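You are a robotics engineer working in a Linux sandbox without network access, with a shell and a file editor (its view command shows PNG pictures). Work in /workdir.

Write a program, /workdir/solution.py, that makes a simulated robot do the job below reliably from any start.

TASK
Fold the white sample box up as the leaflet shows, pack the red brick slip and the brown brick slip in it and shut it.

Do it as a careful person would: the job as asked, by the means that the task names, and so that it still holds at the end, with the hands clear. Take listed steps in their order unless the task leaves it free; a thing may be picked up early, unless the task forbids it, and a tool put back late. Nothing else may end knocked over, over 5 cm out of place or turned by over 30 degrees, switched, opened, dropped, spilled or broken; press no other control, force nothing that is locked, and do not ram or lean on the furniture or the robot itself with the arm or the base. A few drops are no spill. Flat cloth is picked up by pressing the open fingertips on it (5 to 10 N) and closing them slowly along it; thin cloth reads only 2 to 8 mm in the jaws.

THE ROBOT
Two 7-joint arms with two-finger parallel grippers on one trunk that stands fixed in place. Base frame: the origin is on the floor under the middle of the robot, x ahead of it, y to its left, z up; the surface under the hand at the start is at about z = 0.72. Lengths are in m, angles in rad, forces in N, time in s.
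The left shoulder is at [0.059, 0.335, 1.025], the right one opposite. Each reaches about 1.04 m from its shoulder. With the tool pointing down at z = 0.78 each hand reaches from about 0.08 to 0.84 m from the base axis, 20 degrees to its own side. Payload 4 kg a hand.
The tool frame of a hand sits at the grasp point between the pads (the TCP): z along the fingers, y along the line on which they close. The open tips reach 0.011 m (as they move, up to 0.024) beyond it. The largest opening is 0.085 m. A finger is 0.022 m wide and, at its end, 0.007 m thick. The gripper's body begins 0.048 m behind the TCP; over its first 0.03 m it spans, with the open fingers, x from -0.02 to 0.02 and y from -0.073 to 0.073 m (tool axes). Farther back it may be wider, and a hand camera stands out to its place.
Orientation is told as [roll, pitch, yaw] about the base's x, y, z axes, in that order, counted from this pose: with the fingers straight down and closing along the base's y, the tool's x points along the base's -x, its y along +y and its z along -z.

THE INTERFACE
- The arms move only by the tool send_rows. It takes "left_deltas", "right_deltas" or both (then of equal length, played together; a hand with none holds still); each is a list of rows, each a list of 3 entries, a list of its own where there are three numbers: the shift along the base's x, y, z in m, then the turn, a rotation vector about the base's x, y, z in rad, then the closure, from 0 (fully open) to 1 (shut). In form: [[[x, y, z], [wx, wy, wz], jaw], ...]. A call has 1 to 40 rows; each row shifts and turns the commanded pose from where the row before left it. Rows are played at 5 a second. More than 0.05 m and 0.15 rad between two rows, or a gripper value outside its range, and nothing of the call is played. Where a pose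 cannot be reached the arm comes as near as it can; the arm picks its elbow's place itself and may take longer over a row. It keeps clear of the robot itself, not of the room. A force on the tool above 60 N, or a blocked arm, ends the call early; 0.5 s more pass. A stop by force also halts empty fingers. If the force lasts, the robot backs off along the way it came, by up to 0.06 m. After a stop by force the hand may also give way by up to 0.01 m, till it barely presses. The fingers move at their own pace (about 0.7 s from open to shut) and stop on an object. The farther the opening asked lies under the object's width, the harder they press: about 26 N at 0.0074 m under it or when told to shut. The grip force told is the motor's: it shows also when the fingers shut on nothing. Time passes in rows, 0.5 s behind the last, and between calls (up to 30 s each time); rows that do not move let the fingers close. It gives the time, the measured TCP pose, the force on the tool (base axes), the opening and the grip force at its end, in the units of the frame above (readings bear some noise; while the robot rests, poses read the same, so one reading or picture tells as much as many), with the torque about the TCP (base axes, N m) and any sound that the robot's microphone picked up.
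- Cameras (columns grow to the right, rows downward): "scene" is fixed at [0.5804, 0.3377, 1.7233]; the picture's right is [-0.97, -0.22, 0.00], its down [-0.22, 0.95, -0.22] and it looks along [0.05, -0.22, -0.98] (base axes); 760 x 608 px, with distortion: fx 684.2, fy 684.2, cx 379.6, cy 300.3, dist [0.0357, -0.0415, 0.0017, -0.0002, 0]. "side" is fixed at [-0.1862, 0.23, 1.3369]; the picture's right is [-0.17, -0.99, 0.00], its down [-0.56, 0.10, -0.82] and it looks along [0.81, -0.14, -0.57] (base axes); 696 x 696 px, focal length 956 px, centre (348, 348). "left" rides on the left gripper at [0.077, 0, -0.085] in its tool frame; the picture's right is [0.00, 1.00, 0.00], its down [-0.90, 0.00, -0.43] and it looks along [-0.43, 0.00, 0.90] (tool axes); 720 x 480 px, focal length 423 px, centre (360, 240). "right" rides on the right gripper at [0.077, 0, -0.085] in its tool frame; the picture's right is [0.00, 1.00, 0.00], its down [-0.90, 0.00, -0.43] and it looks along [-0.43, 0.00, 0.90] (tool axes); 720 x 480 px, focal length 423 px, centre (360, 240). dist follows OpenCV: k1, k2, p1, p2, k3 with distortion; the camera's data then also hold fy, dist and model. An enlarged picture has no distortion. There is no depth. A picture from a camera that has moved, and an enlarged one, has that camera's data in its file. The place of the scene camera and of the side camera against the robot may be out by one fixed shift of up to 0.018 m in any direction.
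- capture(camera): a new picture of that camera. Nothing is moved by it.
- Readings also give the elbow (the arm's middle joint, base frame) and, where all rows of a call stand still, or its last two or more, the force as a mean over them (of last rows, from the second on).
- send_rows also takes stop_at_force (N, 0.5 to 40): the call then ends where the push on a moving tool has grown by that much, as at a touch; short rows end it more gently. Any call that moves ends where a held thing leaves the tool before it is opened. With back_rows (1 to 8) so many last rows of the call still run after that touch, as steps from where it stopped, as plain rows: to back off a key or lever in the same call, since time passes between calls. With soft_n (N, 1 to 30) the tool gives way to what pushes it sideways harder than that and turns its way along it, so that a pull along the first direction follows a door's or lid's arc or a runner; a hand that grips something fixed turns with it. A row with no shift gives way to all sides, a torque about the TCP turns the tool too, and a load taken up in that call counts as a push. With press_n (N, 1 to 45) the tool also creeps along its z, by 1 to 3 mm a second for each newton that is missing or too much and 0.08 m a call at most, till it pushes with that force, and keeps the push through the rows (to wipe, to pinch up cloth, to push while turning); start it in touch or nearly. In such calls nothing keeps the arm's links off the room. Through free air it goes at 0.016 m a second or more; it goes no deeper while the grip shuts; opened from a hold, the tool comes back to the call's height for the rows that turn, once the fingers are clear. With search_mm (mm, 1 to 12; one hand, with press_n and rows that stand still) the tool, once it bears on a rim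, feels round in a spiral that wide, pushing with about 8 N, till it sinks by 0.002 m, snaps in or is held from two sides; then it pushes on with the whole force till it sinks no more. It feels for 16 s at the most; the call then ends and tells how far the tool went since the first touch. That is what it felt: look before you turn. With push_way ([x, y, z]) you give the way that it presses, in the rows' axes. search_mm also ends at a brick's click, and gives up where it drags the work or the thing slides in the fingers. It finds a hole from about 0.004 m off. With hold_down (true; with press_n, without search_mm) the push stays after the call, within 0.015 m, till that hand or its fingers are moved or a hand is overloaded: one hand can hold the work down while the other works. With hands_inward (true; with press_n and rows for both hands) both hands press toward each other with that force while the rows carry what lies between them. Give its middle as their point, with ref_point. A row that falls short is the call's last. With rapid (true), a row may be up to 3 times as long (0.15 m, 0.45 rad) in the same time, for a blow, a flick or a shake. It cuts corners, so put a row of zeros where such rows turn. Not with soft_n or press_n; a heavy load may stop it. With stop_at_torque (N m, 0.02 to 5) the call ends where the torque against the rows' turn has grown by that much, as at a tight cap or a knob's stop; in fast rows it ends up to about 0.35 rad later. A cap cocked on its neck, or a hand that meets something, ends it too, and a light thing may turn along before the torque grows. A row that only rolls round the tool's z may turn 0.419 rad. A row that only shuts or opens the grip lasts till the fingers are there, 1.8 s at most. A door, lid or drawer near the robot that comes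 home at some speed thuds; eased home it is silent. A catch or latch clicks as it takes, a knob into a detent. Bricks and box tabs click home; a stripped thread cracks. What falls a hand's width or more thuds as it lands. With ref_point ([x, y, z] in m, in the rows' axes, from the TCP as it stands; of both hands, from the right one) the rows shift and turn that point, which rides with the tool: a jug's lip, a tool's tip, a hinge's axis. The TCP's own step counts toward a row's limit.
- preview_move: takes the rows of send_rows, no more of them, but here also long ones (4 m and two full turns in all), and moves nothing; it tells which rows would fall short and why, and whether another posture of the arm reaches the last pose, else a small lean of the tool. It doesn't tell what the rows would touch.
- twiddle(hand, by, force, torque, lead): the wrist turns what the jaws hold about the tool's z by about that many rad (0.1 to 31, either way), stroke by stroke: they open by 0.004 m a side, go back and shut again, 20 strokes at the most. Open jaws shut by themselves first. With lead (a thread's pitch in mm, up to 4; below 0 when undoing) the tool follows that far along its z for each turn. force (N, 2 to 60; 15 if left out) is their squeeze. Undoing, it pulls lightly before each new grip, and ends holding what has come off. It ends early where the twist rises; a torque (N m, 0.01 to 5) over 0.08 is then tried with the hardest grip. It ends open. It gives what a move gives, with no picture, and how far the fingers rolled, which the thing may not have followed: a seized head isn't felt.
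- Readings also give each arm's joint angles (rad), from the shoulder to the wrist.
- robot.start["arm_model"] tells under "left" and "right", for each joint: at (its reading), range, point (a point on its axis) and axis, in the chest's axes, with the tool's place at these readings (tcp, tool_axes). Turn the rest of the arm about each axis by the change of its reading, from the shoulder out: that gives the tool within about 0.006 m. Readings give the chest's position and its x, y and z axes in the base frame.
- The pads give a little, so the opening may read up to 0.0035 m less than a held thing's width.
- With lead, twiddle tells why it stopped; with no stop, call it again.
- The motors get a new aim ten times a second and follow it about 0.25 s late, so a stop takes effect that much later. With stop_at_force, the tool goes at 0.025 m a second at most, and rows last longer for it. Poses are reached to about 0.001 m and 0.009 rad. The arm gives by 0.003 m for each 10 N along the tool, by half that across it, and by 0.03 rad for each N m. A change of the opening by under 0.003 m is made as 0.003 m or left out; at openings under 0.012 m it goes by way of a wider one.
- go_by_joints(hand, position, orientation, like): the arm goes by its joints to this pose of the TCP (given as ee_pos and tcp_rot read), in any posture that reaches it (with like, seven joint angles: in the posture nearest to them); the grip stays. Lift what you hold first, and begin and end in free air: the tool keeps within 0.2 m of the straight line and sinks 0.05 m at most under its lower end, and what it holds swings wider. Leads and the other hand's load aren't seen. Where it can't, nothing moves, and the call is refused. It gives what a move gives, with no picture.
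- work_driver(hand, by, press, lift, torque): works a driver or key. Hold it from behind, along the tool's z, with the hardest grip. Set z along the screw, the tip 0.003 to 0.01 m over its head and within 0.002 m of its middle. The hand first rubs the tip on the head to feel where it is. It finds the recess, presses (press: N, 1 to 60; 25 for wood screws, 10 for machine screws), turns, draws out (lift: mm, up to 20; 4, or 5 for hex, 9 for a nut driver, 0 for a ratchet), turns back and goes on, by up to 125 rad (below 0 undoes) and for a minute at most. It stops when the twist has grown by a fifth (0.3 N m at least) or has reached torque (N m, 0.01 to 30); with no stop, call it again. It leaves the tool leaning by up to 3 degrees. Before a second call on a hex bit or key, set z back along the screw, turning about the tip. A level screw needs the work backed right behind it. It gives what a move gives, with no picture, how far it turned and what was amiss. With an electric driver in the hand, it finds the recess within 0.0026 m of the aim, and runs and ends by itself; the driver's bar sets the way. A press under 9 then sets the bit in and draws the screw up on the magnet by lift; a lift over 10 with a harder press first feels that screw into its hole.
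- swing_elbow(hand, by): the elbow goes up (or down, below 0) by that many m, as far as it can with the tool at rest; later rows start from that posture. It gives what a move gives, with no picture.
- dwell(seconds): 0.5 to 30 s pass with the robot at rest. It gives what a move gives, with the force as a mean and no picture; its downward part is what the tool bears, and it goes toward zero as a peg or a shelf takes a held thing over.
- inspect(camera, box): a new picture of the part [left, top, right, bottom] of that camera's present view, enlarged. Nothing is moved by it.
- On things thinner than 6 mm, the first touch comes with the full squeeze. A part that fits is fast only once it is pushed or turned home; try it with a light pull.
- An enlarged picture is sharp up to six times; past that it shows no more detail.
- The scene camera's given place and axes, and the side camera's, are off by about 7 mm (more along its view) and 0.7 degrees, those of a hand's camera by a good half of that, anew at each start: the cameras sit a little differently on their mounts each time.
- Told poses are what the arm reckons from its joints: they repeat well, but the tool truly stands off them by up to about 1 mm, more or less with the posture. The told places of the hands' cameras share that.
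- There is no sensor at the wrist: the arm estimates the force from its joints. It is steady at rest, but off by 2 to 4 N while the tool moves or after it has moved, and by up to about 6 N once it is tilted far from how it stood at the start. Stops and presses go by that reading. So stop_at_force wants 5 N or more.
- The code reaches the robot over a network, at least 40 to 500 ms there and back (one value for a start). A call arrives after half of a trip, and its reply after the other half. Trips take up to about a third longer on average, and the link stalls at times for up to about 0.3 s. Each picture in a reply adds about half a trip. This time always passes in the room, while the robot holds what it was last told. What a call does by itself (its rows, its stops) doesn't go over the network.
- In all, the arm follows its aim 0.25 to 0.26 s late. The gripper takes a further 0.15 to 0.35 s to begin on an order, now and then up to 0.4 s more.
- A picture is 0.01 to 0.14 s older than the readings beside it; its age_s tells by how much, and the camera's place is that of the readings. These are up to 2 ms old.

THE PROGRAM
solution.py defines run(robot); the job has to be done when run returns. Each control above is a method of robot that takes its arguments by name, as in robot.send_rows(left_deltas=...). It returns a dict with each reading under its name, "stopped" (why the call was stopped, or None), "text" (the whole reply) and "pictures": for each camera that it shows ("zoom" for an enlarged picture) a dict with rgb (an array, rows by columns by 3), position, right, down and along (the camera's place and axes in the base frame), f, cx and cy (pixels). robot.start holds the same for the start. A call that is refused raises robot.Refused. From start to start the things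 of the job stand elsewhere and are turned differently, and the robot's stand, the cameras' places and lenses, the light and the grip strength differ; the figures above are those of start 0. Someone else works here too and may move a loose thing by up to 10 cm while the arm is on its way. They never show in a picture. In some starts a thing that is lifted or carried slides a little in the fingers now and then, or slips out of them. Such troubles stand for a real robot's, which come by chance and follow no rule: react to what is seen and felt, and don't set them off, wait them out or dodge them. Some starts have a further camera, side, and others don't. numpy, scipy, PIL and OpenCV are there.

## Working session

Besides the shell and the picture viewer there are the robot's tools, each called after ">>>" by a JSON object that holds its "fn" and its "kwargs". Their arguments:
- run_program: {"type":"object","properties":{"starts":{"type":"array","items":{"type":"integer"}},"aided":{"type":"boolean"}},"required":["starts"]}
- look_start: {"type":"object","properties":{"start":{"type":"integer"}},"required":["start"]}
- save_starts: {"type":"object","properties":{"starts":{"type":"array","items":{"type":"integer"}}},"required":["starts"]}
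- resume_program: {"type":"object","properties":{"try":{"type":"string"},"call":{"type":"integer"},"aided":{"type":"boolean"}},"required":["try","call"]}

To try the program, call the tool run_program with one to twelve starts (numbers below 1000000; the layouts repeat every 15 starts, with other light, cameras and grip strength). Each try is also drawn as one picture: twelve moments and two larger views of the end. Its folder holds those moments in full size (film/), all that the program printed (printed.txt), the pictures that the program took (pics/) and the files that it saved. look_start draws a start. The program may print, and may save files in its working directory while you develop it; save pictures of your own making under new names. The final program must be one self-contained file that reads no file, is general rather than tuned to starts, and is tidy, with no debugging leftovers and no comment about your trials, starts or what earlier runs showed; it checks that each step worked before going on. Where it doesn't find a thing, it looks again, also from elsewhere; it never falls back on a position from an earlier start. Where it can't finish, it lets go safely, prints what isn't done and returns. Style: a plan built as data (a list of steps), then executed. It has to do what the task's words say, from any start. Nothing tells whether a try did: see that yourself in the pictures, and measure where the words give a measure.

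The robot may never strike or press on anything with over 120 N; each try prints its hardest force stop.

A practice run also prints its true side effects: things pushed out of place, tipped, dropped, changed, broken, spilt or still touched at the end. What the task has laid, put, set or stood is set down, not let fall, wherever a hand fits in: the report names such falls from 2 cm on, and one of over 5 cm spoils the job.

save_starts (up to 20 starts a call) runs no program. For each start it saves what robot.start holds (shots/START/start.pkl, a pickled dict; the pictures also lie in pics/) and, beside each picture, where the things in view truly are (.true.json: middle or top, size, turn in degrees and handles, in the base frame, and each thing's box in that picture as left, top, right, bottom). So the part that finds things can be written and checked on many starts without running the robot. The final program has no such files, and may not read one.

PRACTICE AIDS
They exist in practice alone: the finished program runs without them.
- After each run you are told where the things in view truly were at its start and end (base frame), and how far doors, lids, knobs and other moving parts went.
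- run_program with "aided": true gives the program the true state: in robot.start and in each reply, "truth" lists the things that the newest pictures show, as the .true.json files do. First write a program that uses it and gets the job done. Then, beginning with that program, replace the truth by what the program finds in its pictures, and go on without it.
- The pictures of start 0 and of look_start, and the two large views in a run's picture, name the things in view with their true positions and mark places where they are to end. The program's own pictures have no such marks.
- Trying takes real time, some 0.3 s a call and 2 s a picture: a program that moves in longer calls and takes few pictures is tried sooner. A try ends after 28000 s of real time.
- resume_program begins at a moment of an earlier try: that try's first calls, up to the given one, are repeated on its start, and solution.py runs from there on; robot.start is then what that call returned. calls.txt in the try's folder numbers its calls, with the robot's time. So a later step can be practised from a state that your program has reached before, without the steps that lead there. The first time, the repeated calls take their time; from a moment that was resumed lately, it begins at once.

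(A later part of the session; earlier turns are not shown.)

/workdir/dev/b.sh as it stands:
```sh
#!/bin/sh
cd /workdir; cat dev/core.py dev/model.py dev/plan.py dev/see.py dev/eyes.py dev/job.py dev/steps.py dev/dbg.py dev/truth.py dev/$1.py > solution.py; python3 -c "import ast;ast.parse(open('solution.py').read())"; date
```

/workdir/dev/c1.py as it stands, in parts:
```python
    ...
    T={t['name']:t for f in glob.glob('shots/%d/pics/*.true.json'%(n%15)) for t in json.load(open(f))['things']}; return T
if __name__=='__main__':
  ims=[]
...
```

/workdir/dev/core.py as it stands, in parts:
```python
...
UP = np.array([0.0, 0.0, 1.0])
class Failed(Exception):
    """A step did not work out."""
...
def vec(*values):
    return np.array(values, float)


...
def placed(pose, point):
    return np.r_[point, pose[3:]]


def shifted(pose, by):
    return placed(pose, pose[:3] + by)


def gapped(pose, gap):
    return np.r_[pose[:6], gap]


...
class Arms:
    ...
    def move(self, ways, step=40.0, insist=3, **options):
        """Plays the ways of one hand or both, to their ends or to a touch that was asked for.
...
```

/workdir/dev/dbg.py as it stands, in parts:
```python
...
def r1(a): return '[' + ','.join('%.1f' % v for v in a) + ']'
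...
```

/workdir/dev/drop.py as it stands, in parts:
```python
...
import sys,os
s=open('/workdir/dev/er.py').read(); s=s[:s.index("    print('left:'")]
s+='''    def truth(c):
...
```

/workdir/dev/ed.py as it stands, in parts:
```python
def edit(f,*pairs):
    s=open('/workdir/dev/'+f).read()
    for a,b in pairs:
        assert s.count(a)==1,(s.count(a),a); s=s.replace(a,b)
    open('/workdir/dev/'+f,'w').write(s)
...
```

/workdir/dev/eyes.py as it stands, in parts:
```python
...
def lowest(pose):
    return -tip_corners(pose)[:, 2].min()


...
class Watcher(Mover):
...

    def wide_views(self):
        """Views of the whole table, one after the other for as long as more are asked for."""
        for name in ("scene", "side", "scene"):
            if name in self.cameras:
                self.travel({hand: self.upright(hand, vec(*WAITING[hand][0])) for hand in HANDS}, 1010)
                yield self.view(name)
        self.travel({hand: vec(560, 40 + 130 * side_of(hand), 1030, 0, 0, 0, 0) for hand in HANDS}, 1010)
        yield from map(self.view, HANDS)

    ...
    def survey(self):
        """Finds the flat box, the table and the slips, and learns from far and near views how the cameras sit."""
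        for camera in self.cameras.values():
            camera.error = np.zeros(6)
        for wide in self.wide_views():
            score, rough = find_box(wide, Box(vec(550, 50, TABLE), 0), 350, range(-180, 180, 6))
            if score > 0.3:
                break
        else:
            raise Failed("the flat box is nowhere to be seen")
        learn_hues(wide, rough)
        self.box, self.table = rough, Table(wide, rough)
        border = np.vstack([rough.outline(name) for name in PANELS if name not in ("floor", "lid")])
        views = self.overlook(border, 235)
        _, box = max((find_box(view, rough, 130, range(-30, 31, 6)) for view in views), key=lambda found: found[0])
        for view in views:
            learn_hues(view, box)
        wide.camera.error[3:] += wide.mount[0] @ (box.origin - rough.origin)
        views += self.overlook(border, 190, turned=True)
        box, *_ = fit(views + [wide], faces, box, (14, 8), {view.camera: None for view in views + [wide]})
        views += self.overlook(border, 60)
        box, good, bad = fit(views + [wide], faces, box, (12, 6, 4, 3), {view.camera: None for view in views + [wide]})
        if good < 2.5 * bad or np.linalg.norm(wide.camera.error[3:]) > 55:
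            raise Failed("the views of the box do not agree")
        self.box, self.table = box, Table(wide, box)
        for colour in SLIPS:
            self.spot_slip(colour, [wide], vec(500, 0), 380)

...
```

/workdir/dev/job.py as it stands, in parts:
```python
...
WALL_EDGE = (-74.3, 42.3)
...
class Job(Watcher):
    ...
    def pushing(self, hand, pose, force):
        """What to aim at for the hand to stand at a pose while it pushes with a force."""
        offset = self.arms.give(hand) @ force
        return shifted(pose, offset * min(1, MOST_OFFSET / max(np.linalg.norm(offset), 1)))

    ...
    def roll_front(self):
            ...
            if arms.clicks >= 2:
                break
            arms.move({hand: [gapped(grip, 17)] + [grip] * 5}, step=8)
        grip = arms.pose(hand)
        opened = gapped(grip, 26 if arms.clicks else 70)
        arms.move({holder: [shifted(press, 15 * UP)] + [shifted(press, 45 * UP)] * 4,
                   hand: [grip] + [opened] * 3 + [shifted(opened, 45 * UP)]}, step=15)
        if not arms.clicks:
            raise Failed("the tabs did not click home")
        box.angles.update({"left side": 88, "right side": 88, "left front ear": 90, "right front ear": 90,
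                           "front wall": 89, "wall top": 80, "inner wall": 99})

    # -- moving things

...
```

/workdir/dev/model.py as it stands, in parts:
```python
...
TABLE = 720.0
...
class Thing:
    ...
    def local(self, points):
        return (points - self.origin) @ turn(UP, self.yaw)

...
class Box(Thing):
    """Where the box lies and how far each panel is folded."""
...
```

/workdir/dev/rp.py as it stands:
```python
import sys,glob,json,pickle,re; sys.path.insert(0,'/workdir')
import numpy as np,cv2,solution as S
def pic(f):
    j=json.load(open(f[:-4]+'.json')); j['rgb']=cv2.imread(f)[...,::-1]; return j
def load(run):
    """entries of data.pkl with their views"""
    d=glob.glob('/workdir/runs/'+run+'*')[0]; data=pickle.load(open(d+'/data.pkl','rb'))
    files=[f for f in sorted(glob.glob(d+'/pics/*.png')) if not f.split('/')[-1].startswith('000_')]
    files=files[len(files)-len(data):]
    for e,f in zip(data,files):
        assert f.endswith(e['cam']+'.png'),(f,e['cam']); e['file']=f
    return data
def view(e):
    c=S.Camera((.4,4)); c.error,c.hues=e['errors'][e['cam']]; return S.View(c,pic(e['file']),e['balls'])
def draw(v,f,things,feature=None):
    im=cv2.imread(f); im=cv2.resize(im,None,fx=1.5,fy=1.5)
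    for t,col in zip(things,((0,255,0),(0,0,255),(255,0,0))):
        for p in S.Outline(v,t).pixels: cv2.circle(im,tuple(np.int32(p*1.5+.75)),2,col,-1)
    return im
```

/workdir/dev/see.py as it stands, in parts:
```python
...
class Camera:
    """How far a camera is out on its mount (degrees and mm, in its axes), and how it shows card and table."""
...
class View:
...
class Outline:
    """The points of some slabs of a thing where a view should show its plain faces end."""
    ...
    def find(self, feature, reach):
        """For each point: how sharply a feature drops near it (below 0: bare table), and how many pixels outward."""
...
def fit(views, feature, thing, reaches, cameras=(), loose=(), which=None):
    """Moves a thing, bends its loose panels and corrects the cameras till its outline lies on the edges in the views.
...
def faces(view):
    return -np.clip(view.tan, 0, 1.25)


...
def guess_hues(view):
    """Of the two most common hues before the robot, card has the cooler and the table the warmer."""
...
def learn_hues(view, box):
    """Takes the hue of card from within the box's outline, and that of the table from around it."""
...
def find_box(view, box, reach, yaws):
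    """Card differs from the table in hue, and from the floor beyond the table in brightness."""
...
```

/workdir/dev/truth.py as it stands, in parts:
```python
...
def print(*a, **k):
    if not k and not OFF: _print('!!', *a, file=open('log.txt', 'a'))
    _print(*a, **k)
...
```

View /workdir/v/a.png

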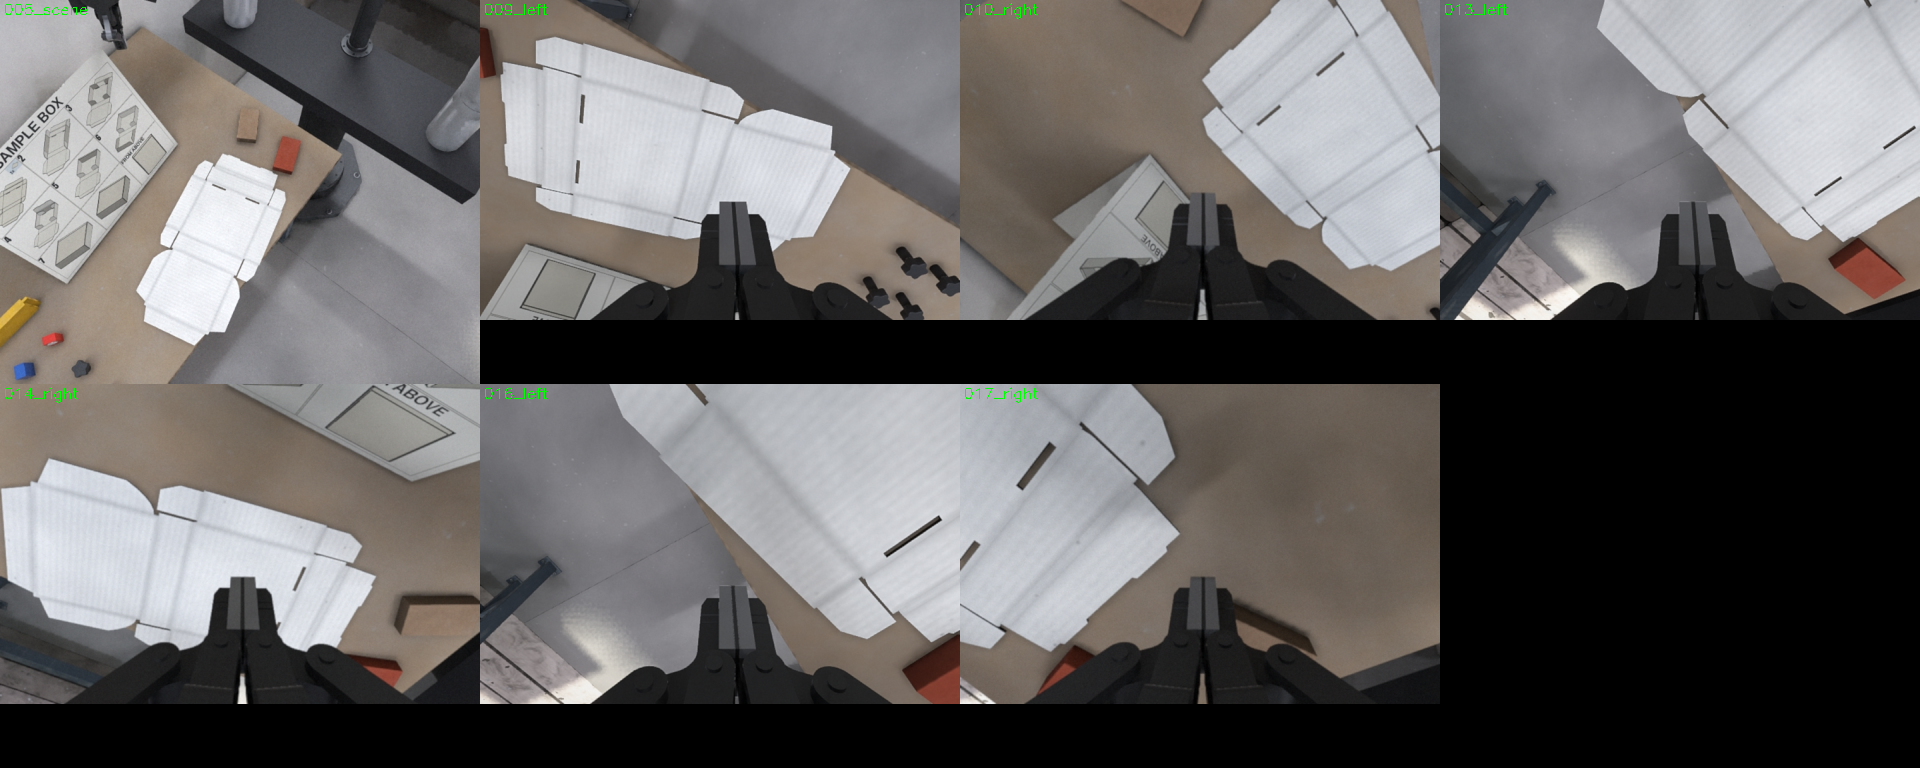

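```bash
cd /workdir; cat > dev/sv.py <<'E'
# replays surveys: sv.py runs...
import sys; sys.path.insert(0,'/workdir/dev')
from rp import *
S.OFF=True
def replay(es, show=None):
    cams={k:S.Camera((0.4,4) if k in S.HANDS else (0.7,14)) for k in ('scene','side','left','right')}
    def V(e):
        v=S.View(cams[e['cam']],pic(e['file']),e['balls'])
        if v.camera.hues is None: S.guess_hues(v)
        return v
    wide=V(es[0]); score,rough=S.find_box(wide,S.Box(S.vec(550,50,S.TABLE),0),350,range(-180,180,6)); S.learn_hues(wide,rough)
    views=[V(e) for e in es[1:3]]
    _,box=max((S.find_box(v,rough,130,range(-30,31,6)) for v in views),key=lambda f:f[0])
    for v in views: S.learn_hues(v,box)
    wide.camera.error[3:]+=wide.mount[0]@(box.origin-rough.origin)
    views+=[V(e) for e in es[3:5]]
    box,*_=S.fit(views+[wide],S.faces,box,(14,8),{v.camera:None for v in views+[wide]})
    views+=[V(e) for e in es[5:7]]
    box,good,bad=S.fit(views+[wide],S.faces,box,(12,6,4,3),{v.camera:None for v in views+[wide]})
    t=S.Box(*es[-1]['truth']) if es[-1]['truth'] else None
    per=[]
    for v in views+[wide]:
        o=S.Outline(v,box); d,off=o.find(S.faces(v),3); per.append('%d/%d'%(((d>0.27)&(abs(off*o.size)<2)).sum(),len(d)))
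    if show:
        ims=[]
        for v,e in zip(views,es[1:7]):
            im=cv2.imread(e['file']); o=S.Outline(v,box); d,off=o.find(S.faces(v),3)
            for p,g in zip(o.pixels,(d>0.27)&(abs(off*o.size)<2)): cv2.circle(im,tuple(np.int32(p+.5)),3,(0,200,0) if g else (0,0,255),-1)
            ims.append(cv2.resize(im,(600,400)))
        cv2.imwrite(show,np.vstack([np.hstack(ims[:3]),np.hstack(ims[3:])]))
    return 'score %.2f good %d bad %d ratio %.1f shift %.0f err %s'%(score,good,bad,good/bad,np.linalg.norm(wide.camera.error[3:]),t and S.r1(t.local(box.origin)[:2])), per, [np.round(cams[k].hues,2) for k in ('left','right')]
if __name__=='__main__':
  for run in sys.argv[1:]:
    d=load(run)
    for i,e in enumerate(d):
        if e['by'][:2]==['wide_views','survey']: print(run,*replay(d[i:i+7],'/workdir/v/a.png' if i==0 else None),flush=True)
E
OMP_NUM_THREADS=1 python3 dev/sv.py 080_start1001 080_start1085 080_start619 080_start637 080_start655 080_start673 080_start601
```

```text
080_start1001 score 0.82 good 892 bad 84 ratio 10.6 shift 21 err [-1.1,-2.7] ['129/173', '168/173', '85/96', '126/131', '50/55', '50/55', '284/291'] [array([0.13, 0.39], dtype=float32), array([0.13, 0.4 ], dtype=float32)]
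080_start1085 score 0.69 good 825 bad 122 ratio 6.8 shift 15 err [0.6,-2.6] ['135/170', '137/163', '89/93', '113/135', '59/62', '51/56', '243/268'] [array([0.08, 0.34], dtype=float32), array([0.04, 0.3 ], dtype=float32)]
080_start619 score 0.70 good 824 bad 97 ratio 8.5 shift 6 err [0.3,-0.7] ['139/170', '144/152', '107/113', '141/146', '60/64', '44/54', '190/223'] [array([0.08, 0.34], dtype=float32), array([0.01, 0.26], dtype=float32)]
080_start637 score 0.70 good 1032 bad 137 ratio 7.5 shift 12 err [-1.6,-2.6] ['146/195', '223/244', '142/148', '139/152', '74/77', '84/85', '226/268'] [array([0.01, 0.25], dtype=float32), array([0.02, 0.26], dtype=float32)]
080_start655 score 0.64 good 854 bad 127 ratio 6.7 shift 8 err [0.0,0.9] ['150/172', '150/166', '85/92', '139/155', '70/75', '36/57', '223/265'] [array([-0.04,  0.21], dtype=float32), array([-0.02,  0.24], dtype=float32)]
080_start673 score 0.62 good 930 bad 127 ratio 7.3 shift 15 err [-0.4,-1.1] ['149/188', '198/215', '124/147', '121/131', '43/46', '36/38', '257/292'] [array([-0.1 ,  0.16], dtype=float32), array([0.01, 0.27], dtype=float32)]
080_start601 score 0.69 good 684 bad 276 ratio 2.5 shift 21 err [-0.3,-3.0] ['113/170', '126/160', '73/107', '105/156', '46/57', '38/59', '182/252'] [array([-0.03,  0.22], dtype=float32), array([-0.05,  0.2 ], dtype=float32)]
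080_start601 score 0.69 good 633 bad 267 ratio 2.4 shift 20 err [-0.5,-1.1] ['134/172', '78/170', '75/105', '98/123', '44/57', '21/21', '183/252'] [array([-0.03,  0.22], dtype=float32), array([-0.05,  0.2 ], dtype=float32)]
080_start601 score 0.69 good 686 bad 274 ratio 2.5 shift 21 err [-0.3,-3.3] ['113/172', '126/155', '71/107', '105/156', '46/57', '41/60', '183/252'] [array([-0.04,  0.22], dtype=float32), array([-0.05,  0.2 ], dtype=float32)]
```

View /workdir/v/a.png

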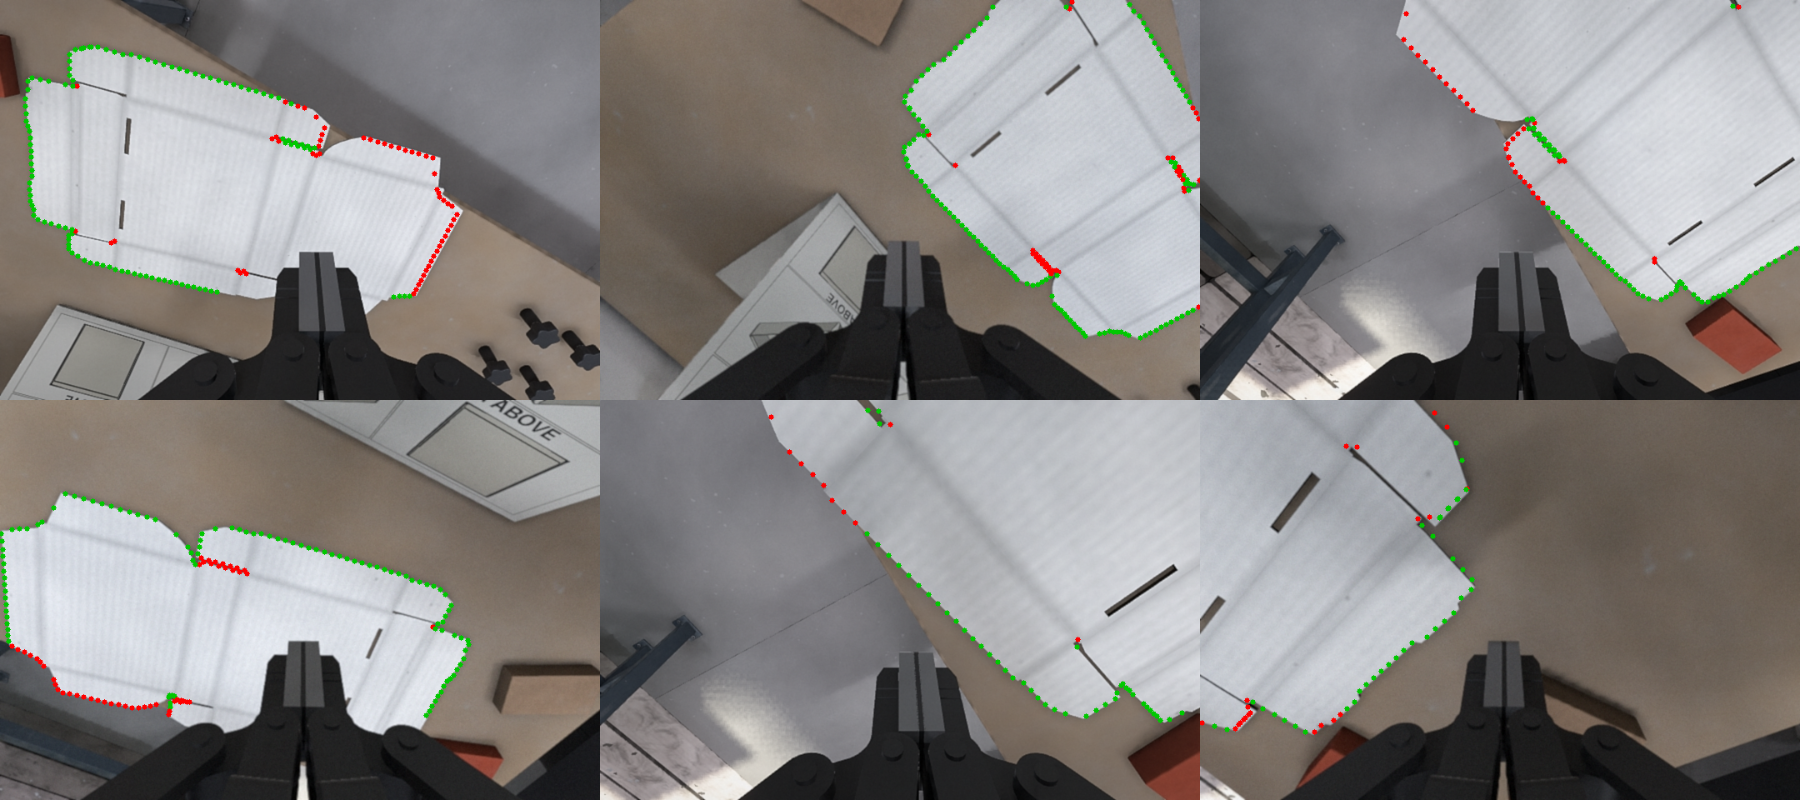

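```bash
cd /workdir; cat dev/core.py
```

```text
import collections
import copy
import functools
import itertools
import re

import numpy as np
import cv2
from scipy.optimize import least_squares
from scipy.spatial.transform import Rotation

HANDS = ("left", "right")
UP = np.array([0.0, 0.0, 1.0])


class Failed(Exception):
    """A step did not work out."""


def other(hand):
    return HANDS[hand == "left"]


def side_of(hand):
    return 1 if hand == "left" else -1


def vec(*values):
    return np.array(values, float)


def unit(v):
    return v / np.maximum(np.linalg.norm(v, axis=-1, keepdims=True), 1e-9)


def heading(degrees):
    a = np.radians(degrees)
    return np.stack([np.cos(a), np.sin(a), np.zeros_like(a)], -1)


def turn(axis, degrees):
    return cv2.Rodrigues(np.asarray(axis, float) * np.radians(degrees))[0]


def wrap(degrees):
    return (degrees + 180.0) % 360.0 - 180.0


# ---------------------------------------------------------------- the hand
# A pose is [x, y, z, lean x, lean y, yaw, gap]: the point between the ends of the fingers, the way
# in which the hand leans from there, the side on which its camera stands, and the jaws' opening.

OPEN = 85.0
FINGER_WIDTH, FINGER_THICKNESS = 22.0, 7.0
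JOINT_STIFFNESS = vec(875, 875, 875, 875, 330, 330, 330)


def finger_length(gap):
    """How far the fingers end beyond the TCP; they swing on links as they open."""
    return np.sqrt(57.15 ** 2 - (np.asarray(gap) / 2 - 4.9) ** 2) * 0.964 - 31.3


def tool_axes(pose):
    pose = np.asarray(pose, float)
    flat = pose.reshape(-1, 7)
    x = heading(flat[:, 5])
    upright = np.stack([x, np.cross(-UP, x), np.broadcast_to(-UP, x.shape)], -1)
    lean = np.radians(np.stack([-flat[:, 4], flat[:, 3], 0 * flat[:, 3]], -1))
    return (Rotation.from_rotvec(lean).as_matrix() @ upright).reshape(pose.shape[:-1] + (3, 3))


def pose_of(point, axes, near, gap):
    """The pose with these tool axes whose yaw is the nearest to a given one."""
    lean = unit(-axes[:2, 2]) * np.degrees(np.arccos(np.clip(-axes[2, 2], -1, 1)))
    x = Rotation.from_rotvec(np.radians([lean[1], -lean[0], 0])).apply(axes[:, 0])
    return np.r_[point, lean, near + wrap(np.degrees(np.arctan2(x[1], x[0])) - near), gap]


def swung(pose, centre, rotation):
    return pose_of(centre + rotation @ (pose[:3] - centre), rotation @ tool_axes(pose), pose[5], pose[6])


def tcp_of(pose):
    return pose[..., :3] - tool_axes(pose)[..., 2] * finger_length(pose[..., 6:7])


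def tip_corners(pose):
    """Corners of the end of the shut fingers, from the pose's point."""
    corners = vec(*[(i * FINGER_WIDTH / 2, j * FINGER_THICKNESS, 0) for i in (-1, 1) for j in (-1, 1)])
    return corners @ tool_axes(pose).T


def flattest_edge(pose, across):
    """The ends, in order along a way, of that lower edge of the shut fingers which runs that way most nearly level."""
    corners = tip_corners(pose)
    low = corners[:, 2].argmin()
    edge = max(corners[[low ^ 1, low ^ 2]] - corners[low], key=lambda edge: abs(edge @ across) / (edge[2] + 0.5))
    return sorted([corners[low], corners[low] + edge], key=lambda end: end @ across)


def placed(pose, point):
    return np.r_[point, pose[3:]]


def shifted(pose, by):
    return placed(pose, pose[:3] + by)


def gapped(pose, gap):
    return np.r_[pose[:6], gap]


def jaws_only(pose, gap):
    """The hand stays where it is; a row that does no more than this waits for the fingers."""
    return gapped(shifted(pose, tool_axes(pose)[:, 2] * (finger_length(gap) - finger_length(pose[6]))), gap)


class Arms:
    """Moves the hands along lists of poses and keeps what they last read."""

    def __init__(self, robot):
        self.robot = robot
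        self.reply = robot.start
        self.aim, self.clicks = {}, 0
        self.settle(*HANDS)

    def pose(self, hand):
        axes = Rotation.from_euler("xyz", self.reply[hand + "_tcp_rot"]).as_matrix() @ np.diag([-1.0, 1.0, -1.0])
        tcp = 1000 * vec(*self.reply[hand + "_ee_pos"])
        gap = self.aim[hand][6] if hand in self.aim else min(self.width(hand), OPEN)
        roll = np.degrees(self.reply[hand + "_joint angles"][6])
        near = self.aim[hand][5] if hand in self.aim else (-roll if hand == "left" else roll)
        return pose_of(tcp + axes[:, 2] * finger_length(gap), axes, near, gap)

    def force(self, hand):
        return vec(*self.reply[hand + "_contact_force"])

    def width(self, hand):
        return 1000 * self.reply[hand + "_width"]

    def give(self, hand):
        """How far the finger ends yield to a force on them, in mm per N."""
        model = self.robot.start["arm_model"][hand]
        points, axes = np.array(model["point"] + [model["tcp"]]), unit(np.array(model["axis"]))
        for i, change in enumerate(vec(*self.reply[hand + "_joint angles"]) - model["at"]):
            rotation = turn(axes[i], np.degrees(change))
            points[i + 1:] = (points[i + 1:] - points[i]) @ rotation.T + points[i]
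            axes[i + 1:] = axes[i + 1:] @ rotation.T
        along = tool_axes(self.aim[hand])[:, 2]
        levers = np.cross(axes, points[7] + along * finger_length(0) / 1000 - points[:7])
        return 1000 * levers.T @ (levers / JOINT_STIFFNESS[:, None]) + 0.25 * np.outer(along, along)

    def settle(self, *hands):
        """Counts further moves from where the hands stand."""
        for hand in hands:
            self.aim[hand] = self.pose(hand)

    @staticmethod
    def samples(start, ways, step):
        """The poses at the rows' ends; both hands come to their next goals together."""
        poses = {hand: [start[hand]] for hand in ways}
        for goals in zip(*ways.values()):
            legs = [(poses[hand][-1], goal) for hand, goal in zip(ways, goals)]
            length = max(np.linalg.norm(tcp_of(b) - tcp_of(a)) for a, b in legs)
            angle = max(np.linalg.norm((b - a)[3:5]) + abs(b[5] - a[5]) for a, b in legs)
            count = int(np.ceil(max(length / step, angle / 8.3, 1e-3)))
            for hand, (a, b) in zip(ways, legs):
                poses[hand] += [a + (b - a) * (i + 1) / count for i in range(count)]
        return {hand: np.array(p) for hand, p in poses.items()}

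    @staticmethod
    def rows(poses):
        axes = tool_axes(poses)
        shifts = np.diff(tcp_of(poses), axis=0) / 1000
        turns = Rotation.from_matrix(axes[1:] @ axes[:-1].transpose(0, 2, 1)).as_rotvec()
        jaws = np.clip(1 - poses[1:, 6] / OPEN, 0, 1)
        return [[s.tolist(), t.tolist(), float(j)] for s, t, j in zip(shifts, turns, jaws)]

    def move(self, ways, step=40.0, insist=3, **options):
        """Plays the ways of one hand or both, to their ends or to a touch that was asked for.

        insist: how often to go on where card has only slipped along between the jaws.
        """
        poses = self.samples(self.aim, ways, step)
        count = max(len(p) for p in poses.values())
        for first in range(0, count - 1, 40):
            part = {hand: p[first:first + 41] for hand, p in poses.items()}
            self.reply = self.robot.send_rows(**{h + "_deltas": self.rows(p) for h, p in part.items()}, **options)
            self.aim.update({hand: p[-1] for hand, p in part.items()})
            self.clicks += self.reply["text"].count("click")
            stop = self.reply["stopped"] or ""
            if stop or "as far as the arm can" in self.reply["text"]:
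                aim, row = dict(self.aim), re.search(r"row (\d+)", stop)
                self.settle(*(HANDS if stop else ways))
                if "stop_at_force" in options:
                    return
                if not insist or "left the tool" not in stop:
                    raise Failed(stop or "a hand could not get there")
                done = min(first + int(row.group(1)) if row else first + 40, count - 1)
                rest = {h: list(poses[h][done:]) if h in poses else [aim[h]] * (count - done) for h in HANDS}
                return self.move(rest, step * 1.01, insist - 1, **options)

    def straighten(self, hand):
        """Takes the arm of an upright hand by its joints to the posture with the elbow on top."""
        line = self.aim[hand][:3] - SHOULDERS[hand]
        side, ahead = side_of(hand), np.degrees(np.arctan2(line[1], line[0]))
        like = np.radians([-side * ahead, 30, 0, 70, 0, 80, side * (ahead - self.aim[hand][5])])
        self.reply = self.robot.go_by_joints(hand=hand, position=list(self.reply[hand + "_ee_pos"]),
                                             orientation=list(self.reply[hand + "_tcp_rot"]), like=like.tolist())
        self.settle(hand)

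    def raise_elbows(self, hands):
        """Swings elbows that have drifted to the side back on top, where the plans take them to be."""
        for hand in hands:
            top = posture(hand, self.pose(hand))[0][-1]
            if np.linalg.norm(1000 * vec(*self.reply[hand + "_elbow"]) - top) > 65:
                self.reply = self.robot.swing_elbow(hand=hand, by=0.15)

    def lower(self, hand, pose):
        """Lowers a hand to a pose, or till it bears on something; gives by how much it stays above the pose."""
        for _ in range(2):
            self.move({hand: [pose]}, step=5, stop_at_force=11)
            if self.pose(hand)[2] < pose[2] + 6:
                break
        return self.pose(hand)[2] - pose[2]

    def balls(self, camera):
        """Centres and radii of balls that cover what a camera may see of the hands and arms as they stand."""
        balls = []
        for hand in HANDS:
            pose = self.pose(hand)
            centres = posture(hand, pose)[0][:len(BALLS)]
            if hand == camera:
                fingers = np.c_[centres, BALLS[:, 3] + 3][:2 * len(FINGER_BALLS)]
                balls += [fingers, (fingers[2:] + fingers[:-2]) / 2,
                          fingers[:2] + np.r_[tool_axes(pose) @ (6, 0, 8), -5]]
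                continue
            elbow = 1000 * vec(*self.reply[hand + "_elbow"])
            arm = np.vstack([np.linspace(centres[WRIST_BALL], elbow, 7), np.linspace(elbow, SHOULDERS[hand], 9)])
            balls += [np.c_[centres, BALLS[:, 3] + 4], np.c_[arm, [62] * len(arm)]]
        return np.vstack(balls)
```

```bash
cd /workdir; cat dev/plan.py; for s in 1001 619; do grep -A22 "== roll the front" runs/080_start$s/log.txt | cut -c1-200; done
```

```text
# ---------------------------------------------------------------- room for the arms
# Balls that cover a hand, as x, y, z from the TCP and radius; those off the middle in y move with the jaws.

SHOULDERS = {"left": vec(59, 335, 1025), "right": vec(59, -335, 1025)}
UPPER_ARM, FOREARM, WRIST = 421.0, 314.0, 309.5
FINGER_BALLS = [(0, 4, 12, 12), (0, 6, -6, 13), (0, 16, -26, 17), (0, 34, -44, 17), (0, 48, -62, 17)]
BODY_BALLS = [(0, 0, -62, 30), (0, 0, -95, 44), (0, 0, -135, 46), (0, 0, -180, 48), (0, 0, -225, 48), (0, 0, -268, 50),
              (0, 0, -310, 54), (80, 0, -90, 27), (55, 0, -108, 18), (56, 26, -165, 26), (56, -26, -165, 26),
              (-50, 0, -105, 22), (-50, 0, -125, 22)]
BALLS = np.array([(x, s * y, z, r) for x, y, z, r in FINGER_BALLS for s in (1, -1)] + BODY_BALLS, float)
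SPREAD = np.array([s * k for k in (0.5, 0.5, 0.45, 0.28, 0.12) for s in (1, -1)] + [0] * len(BODY_BALLS))
WRIST_BALL = 2 * len(FINGER_BALLS) + 6
RADII = np.r_[BALLS[:, 3], [50] * 4]


def posture(hand, poses):
    """For each pose: the centres of the balls that cover hand and forearm, and the arm's ease there (below 0: none).

    An arm lacks ease near the ends of its joints, and where the upper arm stands upright or the wrist is straight.
    """
    axes, tcp = tool_axes(poses), tcp_of(poses)
    along = axes[..., 2]
    wrist = tcp - WRIST * along
    line = wrist - SHOULDERS[hand]
    span = np.linalg.norm(line, axis=-1, keepdims=True)
    ahead = np.clip((span ** 2 + UPPER_ARM ** 2 - FOREARM ** 2) / (2 * span), 0, UPPER_ARM)
    rise = unit(UP - unit(line) * unit(line)[..., 2:])
    elbow = SHOULDERS[hand] + unit(line) * ahead + rise * np.sqrt(UPPER_ARM ** 2 - ahead ** 2)
    forearm, knuckle = unit(wrist - elbow), np.cross(unit(line), rise)
    hinge = np.cross(along, forearm)
    pitch = (hinge * knuckle).sum(-1, keepdims=True)
    bend = np.degrees(np.arctan2(pitch[..., 0], (forearm * along).sum(-1)))
    hinge = hinge * np.sign(pitch) + 0.25 * knuckle
    roll = np.degrees(np.arctan2((hinge * axes[..., 0]).sum(-1), (hinge * axes[..., 1]).sum(-1)))
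    twist = poses[..., 5] - np.degrees(np.arctan2(line[..., 1], line[..., 0]))
    stoop = np.degrees(np.arccos(unit(line)[..., 2]) - np.arccos(ahead[..., 0] / UPPER_ARM))
    limits = [(712 - span[..., 0]) / 2, span[..., 0] - 330, 104 - bend, 158 - abs(roll),
              165 - abs(twist), 1.5 * (stoop - 6)]
    ease = np.min(limits + [np.maximum(bend / 1.4, 0.1)], 0)
    local = BALLS[:, :3] + SPREAD[:, None] * vec(0, 1, 0) * poses[..., None, 6:7]
    balls = tcp[..., None, :] + np.einsum("...ij,...kj->...ki", axes, local)
    arm = wrist[..., None, :] + (elbow - wrist)[..., None, :] * vec(0.2, 0.45, 0.7, 1)[:, None]
    return np.concatenate([balls, arm], -2), ease


def distances(a, b):
    """Between all points of a and all of b, over their last but one axes."""
    squares = (a * a).sum(-1)[..., :, None] + (b * b).sum(-1)[..., None, :] - 2 * a @ np.swapaxes(b, -1, -2)
    return np.sqrt(np.maximum(squares, 0))


def room_between(balls, others):
    return (distances(balls, others) - RADII[:, None] - RADII).min((-1, -2))


def room_from(points, balls, skip=0):
    if not len(points):
        return np.full(balls.shape[:-2], 999.0)
    return (distances(balls[..., skip:, :], points).min(-1) - RADII[skip:]).min(-1)


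def in_sight(poses, points):
    """For each pose: the share of the points that the hand's camera has in its picture, clear of the fingers."""
    x, y, z = np.moveaxis((points - tcp_of(poses)[:, None]) @ tool_axes(poses) - (77, 0, -85), -1, 0)
    right, down = abs(y / (0.9 * z - 0.43 * x)), (-0.9 * x - 0.43 * z) / (0.9 * z - 0.43 * x)
    return ((right < 0.8) & (-0.53 < down) & (down < np.where(right > 0.22, 0.25, 0.04))).mean(1)


def stances(leans, yaws, gap=0.0):
    """Poses without a place, for all leans and all yaws and their full turns."""
    yaws = [wrap(yaw) + more for yaw in yaws for more in (-360, 0, 360) if abs(wrap(yaw) + more) < 215]
    return np.array([(0, 0, 0, lean[0], lean[1], yaw, gap) for lean in leans for yaw in yaws], float)


def leans_around(sizes, count=12):
    return [size * heading(a) for size in sizes for a in (np.arange(count) * 360.0 / count if size else [0.0])]
== roll the front over the ears and lock it (call 111)
  share right [30,-70,18] [4,-11,-70] hold [-60,-65,46] [-1,22,140] room 39
  share right [30,-70,18] [4,-11,-70] hold [0,45,4] [12,0,90] room 36
 #112 t=261 travel:1012 l[0,45,95] F[-3,0,0] w0 r[30,-115,138] F[1,1,1] w58 room 83 
 ~ locate has_moved good 262 bad 110 shift 2.6
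 #115 t=263 approach:1163 l[0,45,16] F[-2,0,-0] w0 r[30,-115,59] F[0,0,1] w58  
 #116 t=265 take_hold:1211 l[0,45,3] F[0,1,34] w0 r[31,-115,59] F[-1,0,1] w58  
 #117 t=269 roll_front:1437 l[0,45,3] F[1,1,34] w0 r[32,-55,58] F[1,-2,-1] w58  rs=81 ls=79 rfe=90 lfe=89 fw=90
 #118 t=273 roll_front:1441 l[0,45,3] F[0,1,34] w0 r[31,-63,50] F[0,-1,4] w34  rfe=97 lfe=96 fw=92
 #119 t=277 roll_front:1442 l[0,45,3] F[1,1,34] w0 r[31,-62,25] F[2,-8,20] w30  ls=82 rfe=91 lfe=91 wt=19 iw=113
 #120 t=280 roll_front:1446 l[0,45,3] F[0,1,34] w0 r[31,-67,25] F[1,-2,9] w22  rs=84 ls=84 wt=26 iw=120
 #121 t=281 release:1218 l[0,45,14] F[-1,-2,-2] w0 r[31,-69,25] F[2,-5,11] w18  iw=125 X=591
 #122 t=285 travel:1012 l[-60,-67,57] F[-1,-1,0] w0 r[30,-69,24] F[1,-5,10] w12 room 23 rs=86 ls=86 wt=46 X=593 Y=163
 #123 t=287 roll_front:1452 l[-60,-66,46] F[-1,-5,39] w0 r[30,-70,23] F[0,-3,7] w9  wt=58 iw=121
  [124] heard: click, click
 #124 t=289 roll_front:1454 l[-60,-66,45] F[0,-3,36] w0 r[29,-70,20] F[1,-5,36] w10  rs=88 ls=88 wt=80 iw=101
 #125 t=292 roll_front:1455 l[-61,-65,45] F[0,-3,36] w0 r[29,-70,20] F[0,-2,0] w18  
 #126 t=295 roll_front:1461 l[-61,-67,92] F[-1,-1,-2] w0 r[30,-70,66] F[0,0,-2] w26  fw=89 X=591 Y=165
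 #127 t=297 travel:1012 l[-87,63,210] F[-1,-1,1] w0 r[56,-277,209] F[0,0,1] w0 room 43 
 ~ locate look good 210 bad 67 shift 4.1
LOOK t=297 box[591,165,-71] err[-1.0,2.5] 0.2 ls=88+0 rfe=90+0 lfe=90+0 fw=89-4 wt=78-31 iw=100-5 brown[311,-182] e2 red[109,-230] e2
== pack the red slip (call 129)
  choose grasp left [412,-12,724,0,0,30] [588,197,723,0,0,19]
== roll the front over the ears and lock it (call 123)
  share right [30,-70,18] [11,-14,-53] hold [-60,-67,45] [-4,15,-113] room 36
  share right [30,-70,18] [11,-14,-53] hold [-15,45,4] [10,6,-60] room 39
 #124 t=282 travel:1012 l[-15,46,95] F[1,1,-1] w0 r[31,-115,137] F[1,3,1] w59 room 88 
 ~ locate has_moved good 287 bad 66 shift 0.5
 #127 t=284 approach:1163 l[-14,46,16] F[1,1,-2] w0 r[30,-116,59] F[2,1,2] w59  
 #128 t=286 take_hold:1211 l[-15,44,3] F[3,1,32] w0 r[30,-115,59] F[1,0,2] w59  
 #129 t=290 roll_front:1437 l[-15,45,3] F[2,1,32] w0 r[32,-55,56] F[0,-3,-1] w59  rs=81 ls=80 rfe=89 lfe=89 fw=86
 #130 t=294 roll_front:1441 l[-15,45,3] F[3,1,32] w0 r[31,-64,46] F[1,0,6] w34  fw=89
 #131 t=298 roll_front:1442 l[-15,45,3] F[3,1,31] w0 r[31,-62,21] F[1,-2,14] w28  rs=84 ls=84 wt=19 iw=122
 #132 t=302 roll_front:1446 l[-15,45,3] F[2,1,32] w0 r[31,-70,20] F[1,1,5] w12  rs=86 ls=86 wt=45 iw=125
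 #133 t=303 release:1218 l[-15,45,15] F[0,2,-1] w0 r[31,-71,19] F[1,-1,5] w10  fw=91 wt=55
 #134 t=306 travel:1012 l[-60,-66,54] F[0,0,-2] w0 r[30,-71,19] F[1,0,4] w9 room 29 wt=58 iw=121 Y=61
  [135] left hand out of reach, approached as far as the arm can: row 1
 #136 t=310 roll_front:1452 l[-59,-66,44] F[0,-4,38] w0 r[29,-70,19] F[1,1,3] w9  wt=61 iw=119
  [137] heard: click, click
 #137 t=312 roll_front:1454 l[-59,-65,41] F[3,-2,30] w0 r[30,-71,13] F[0,0,28] w10  rs=89 ls=89 wt=93 iw=87
 #138 t=315 roll_front:1455 l[-59,-65,41] F[2,-1,31] w0 r[29,-71,13] F[-1,1,2] w18  
 #139 t=318 roll_front:1461 l[-60,-67,89] F[0,0,-4] w0 r[29,-71,58] F[1,2,-1] w26  X=544 Y=63
 #140 t=321 travel:1012 l[-28,107,210] F[0,0,-2] w0 r[28,-234,210] F[2,1,0] w0 room 25 
 ~ locate look good 231 bad 44 shift 5.6
LOOK t=321 box[544,63,-53] err[-0.1,1.2] -0.5 rs=90-2 ls=90-2 rfe=90+0 lfe=90+0 fw=89+0 wt=93-13 iw=86+13 red[-44,-255] e0 brown[143,-197] e1
== pack the red slip (call 142)
```

```bash
cd /workdir; python3 - <<'E'
import json,glob
f=sorted(glob.glob('shots/0/pics/*scene*.true.json')+glob.glob('shots/0/*scene*.true.json'))
print(f)
j=json.load(open(f[0]))
for t in (j if isinstance(j,list) else j.get('things',j)):
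    print(json.dumps(t)[:330])
E
ls runs/080_start1001
```

```text
['shots/0/pics/000_scene.true.json']
{"name": "white sample box", "centre": [0.588, 0.101, 0.721], "size": [0.163, 0.148, 0.003], "yaw": -33.0, "tilt": 0, "foot_top_z": [0.72, 0.723], "box": [337, 221, 484, 365]}
{"name": "red brick slip", "centre": [0.321, 0.01, 0.73], "size": [0.092, 0.05, 0.02], "yaw": -124.0, "tilt": 0, "foot_top_z": [0.72, 0.74], "box": [562, 237, 632, 289]}
{"name": "white sample box inside", "top": [0.589, 0.103, 0.723], "size": [0.136, 0.111], "yaw": -33.0}
{"name": "brown brick slip", "centre": [0.49, -0.16, 0.73], "size": [0.092, 0.05, 0.02], "yaw": 125.0, "tilt": 0, "foot_top_z": [0.72, 0.74], "box": [480, 116, 535, 179]}
{"name": "white sample box inner wall", "centre": [0.512, -0.016, 0.721], "handles": [[0.506, -0.025, 0.721]], "moves": "turns", "axis": [-0.84, 0.54, 0.0], "pivot": [0.523, 0.001, 0.721], "now": 0.0, "shut_open": [90.0, 0.0], "box": [430, 189, 518, 274]}
{"name": "white sample box wall top", "centre": [0.525, 0.003, 0.721], "moves": "turns", "axis": [-0.84, 0.54, 0.0], "pivot": [0.527, 0.006, 0.721], "now": 0.0, "shut_open": [90.0, 0.0], "box": [426, 203, 503, 276]}
{"name": "white sample box right front ear", "centre": [0.621, -0.033, 0.721], "handles": [[0.608, -0.046, 0.721]], "moves": "turns", "axis": [-0.84, 0.54, 0.0], "pivot": [0.635, -0.014, 0.721], "now": 0.0, "shut_open": [90.0, 0.0], "box": [389, 190, 427, 221]}
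{"name": "white sample box front wall", "centre": [0.537, 0.022, 0.721], "moves": "turns", "axis": [-0.84, 0.54, 0.0], "pivot": [0.548, 0.039, 0.721], "now": -0.0, "shut_open": [90.0, 0.0], "box": [407, 204, 502, 295]}
{"name": "white sample box left front ear", "centre": [0.452, 0.076, 0.721], "handles": [[0.449, 0.057, 0.721]], "moves": "turns", "axis": [-0.84, 0.54, 0.0], "pivot": [0.464, 0.097, 0.721], "now": 0.0, "shut_open": [90.0, 0.0], "box": [484, 276, 518, 314]}
{"name": "white sample box right side", "centre": [0.673, 0.046, 0.721], "moves": "turns", "axis": [-0.54, -0.84, 0.0], "pivot": [0.656, 0.057, 0.721], "now": 0.0, "shut_open": [90.0, 0.0], "box": [321, 206, 405, 286]}
{"name": "white sample box left back ear", "centre": [0.554, 0.234, 0.721], "handles": [[0.57, 0.243, 0.721]], "moves": "turns", "axis": [0.84, -0.54, 0.0], "pivot": [0.541, 0.216, 0.721], "now": 0.0, "shut_open": [90.0, 0.0], "box": [394, 365, 433, 398]}
{"name": "white sample box left side", "centre": [0.503, 0.156, 0.721], "moves": "turns", "axis": [0.54, 0.84, 0.0], "pivot": [0.52, 0.145, 0.721], "now": 0.0, "shut_open": [90.0, 0.0], "box": [415, 297, 501, 382]}
{"name": "white sample box left lid wing", "centre": [0.612, 0.306, 0.721], "handles": [[0.609, 0.318, 0.721]], "moves": "turns", "axis": [0.54, 0.84, 0.0], "pivot": [0.623, 0.296, 0.721], "now": 0.0, "shut_open": [90.0, 0.0], "box": [328, 384, 393, 455]}
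{"name": "white sample box back wall", "centre": [0.639, 0.18, 0.721], "moves": "turns", "axis": [0.84, -0.54, 0.0], "pivot": [0.628, 0.163, 0.721], "now": -0.0, "shut_open": [90.0, 0.0], "box": [318, 287, 414, 384]}
{"name": "leaflet", "centre": [0.879, -0.05, 0.853], "size": [0.42, 0.193, 0.265], "yaw": -144.0, "tilt": 0, "foot_top_z": [0.72, 0.985], "box": [25, -8, 397, 266]}
{"name": "white sample box lid", "centre": [0.687, 0.254, 0.721], "moves": "turns", "axis": [0.84, -0.54, 0.0], "pivot": [0.65, 0.196, 0.721], "now": 0.0, "shut_open": [90.0, 0.0], "box": [252, 308, 393, 449]}
calls.txt
data.pkl
film
film.png
joints.txt
log.txt
pics
printed.txt
solution.py
survey.pkl
```

```bash
cd /workdir; for d in runs/*; do [ -d $d/pics ] && { s=${d##*start}; [ -f $d/pics/000_side.png ] && echo "side $s" || echo "NOSIDE $s"; }; done | sort -u | awk '{a[$1]=a[$1]" "$2} END{for(k in a)print k,a[k]}'; ls shots | tr '\n' ' '; for d in shots/*; do [ -f $d/pics/000_side.png ] || echo noside $d; done
```

```text
side  0 1 1001 1022 103 1043 1064 1085 11 1107 1128 1149 1170 1191 120 139 14 156 175 18 192 2 209 213 238 241 264 301 313 317 335 35 352 369 386 4 404 422 431 442 453 474 480 499 5 516 52 533 550 601 619 637 655 673 69 7 8 86
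NOSIDE  0 1022 2 238 264 369 4
0 1 10 11 12 13 14 2 3 4 5 6 7 8 9 
```

```bash
cd /workdir; cat dev/ed.py; python3 - <<'E'
import sys; sys.path.insert(0,'dev')
from ed import *
edit('dev/eyes.py',("if good < 2.5 * bad or","if good < 1.8 * bad or"))
edit('dev/job.py',("""            raise Failed("the tabs did not click home")
""","""            raise Failed("the tabs did not click home")
        top = placed(gapped(grip, 0), (*grip[:2], TABLE + WALL_EDGE[1] + lowest(grip)))
        above = shifted(top, 22 * UP)
        arms.move({hand: [above] * 4 + [top] + [self.pushing(hand, top, -36 * UP)] * 3 + [top, above]}, step=8)
"""))
E
dev/b.sh e2
```

```text
def edit(f,*pairs):
    s=open('/workdir/dev/'+f).read()
    for a,b in pairs:
        assert s.count(a)==1,(s.count(a),a); s=s.replace(a,b)
    open('/workdir/dev/'+f,'w').write(s)
def between(f,a,b,new):
    s=open('/workdir/dev/'+f).read(); i=s.index(a); j=s.index(b,i) if b else len(s)
    open('/workdir/dev/'+f,'w').write(s[:i]+new+s[j:])
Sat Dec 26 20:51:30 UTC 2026Traceback (most recent call last):
  File "<stdin>", line 3, in <module>
  File "/workdir/dev/ed.py", line 2, in edit
    s=open('/workdir/dev/'+f).read()
      ~~~~^^^^^^^^^^^^^^^^^^^
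FileNotFoundError: [Errno 2] No such file or directory: '/workdir/dev/dev/eyes.py'
```

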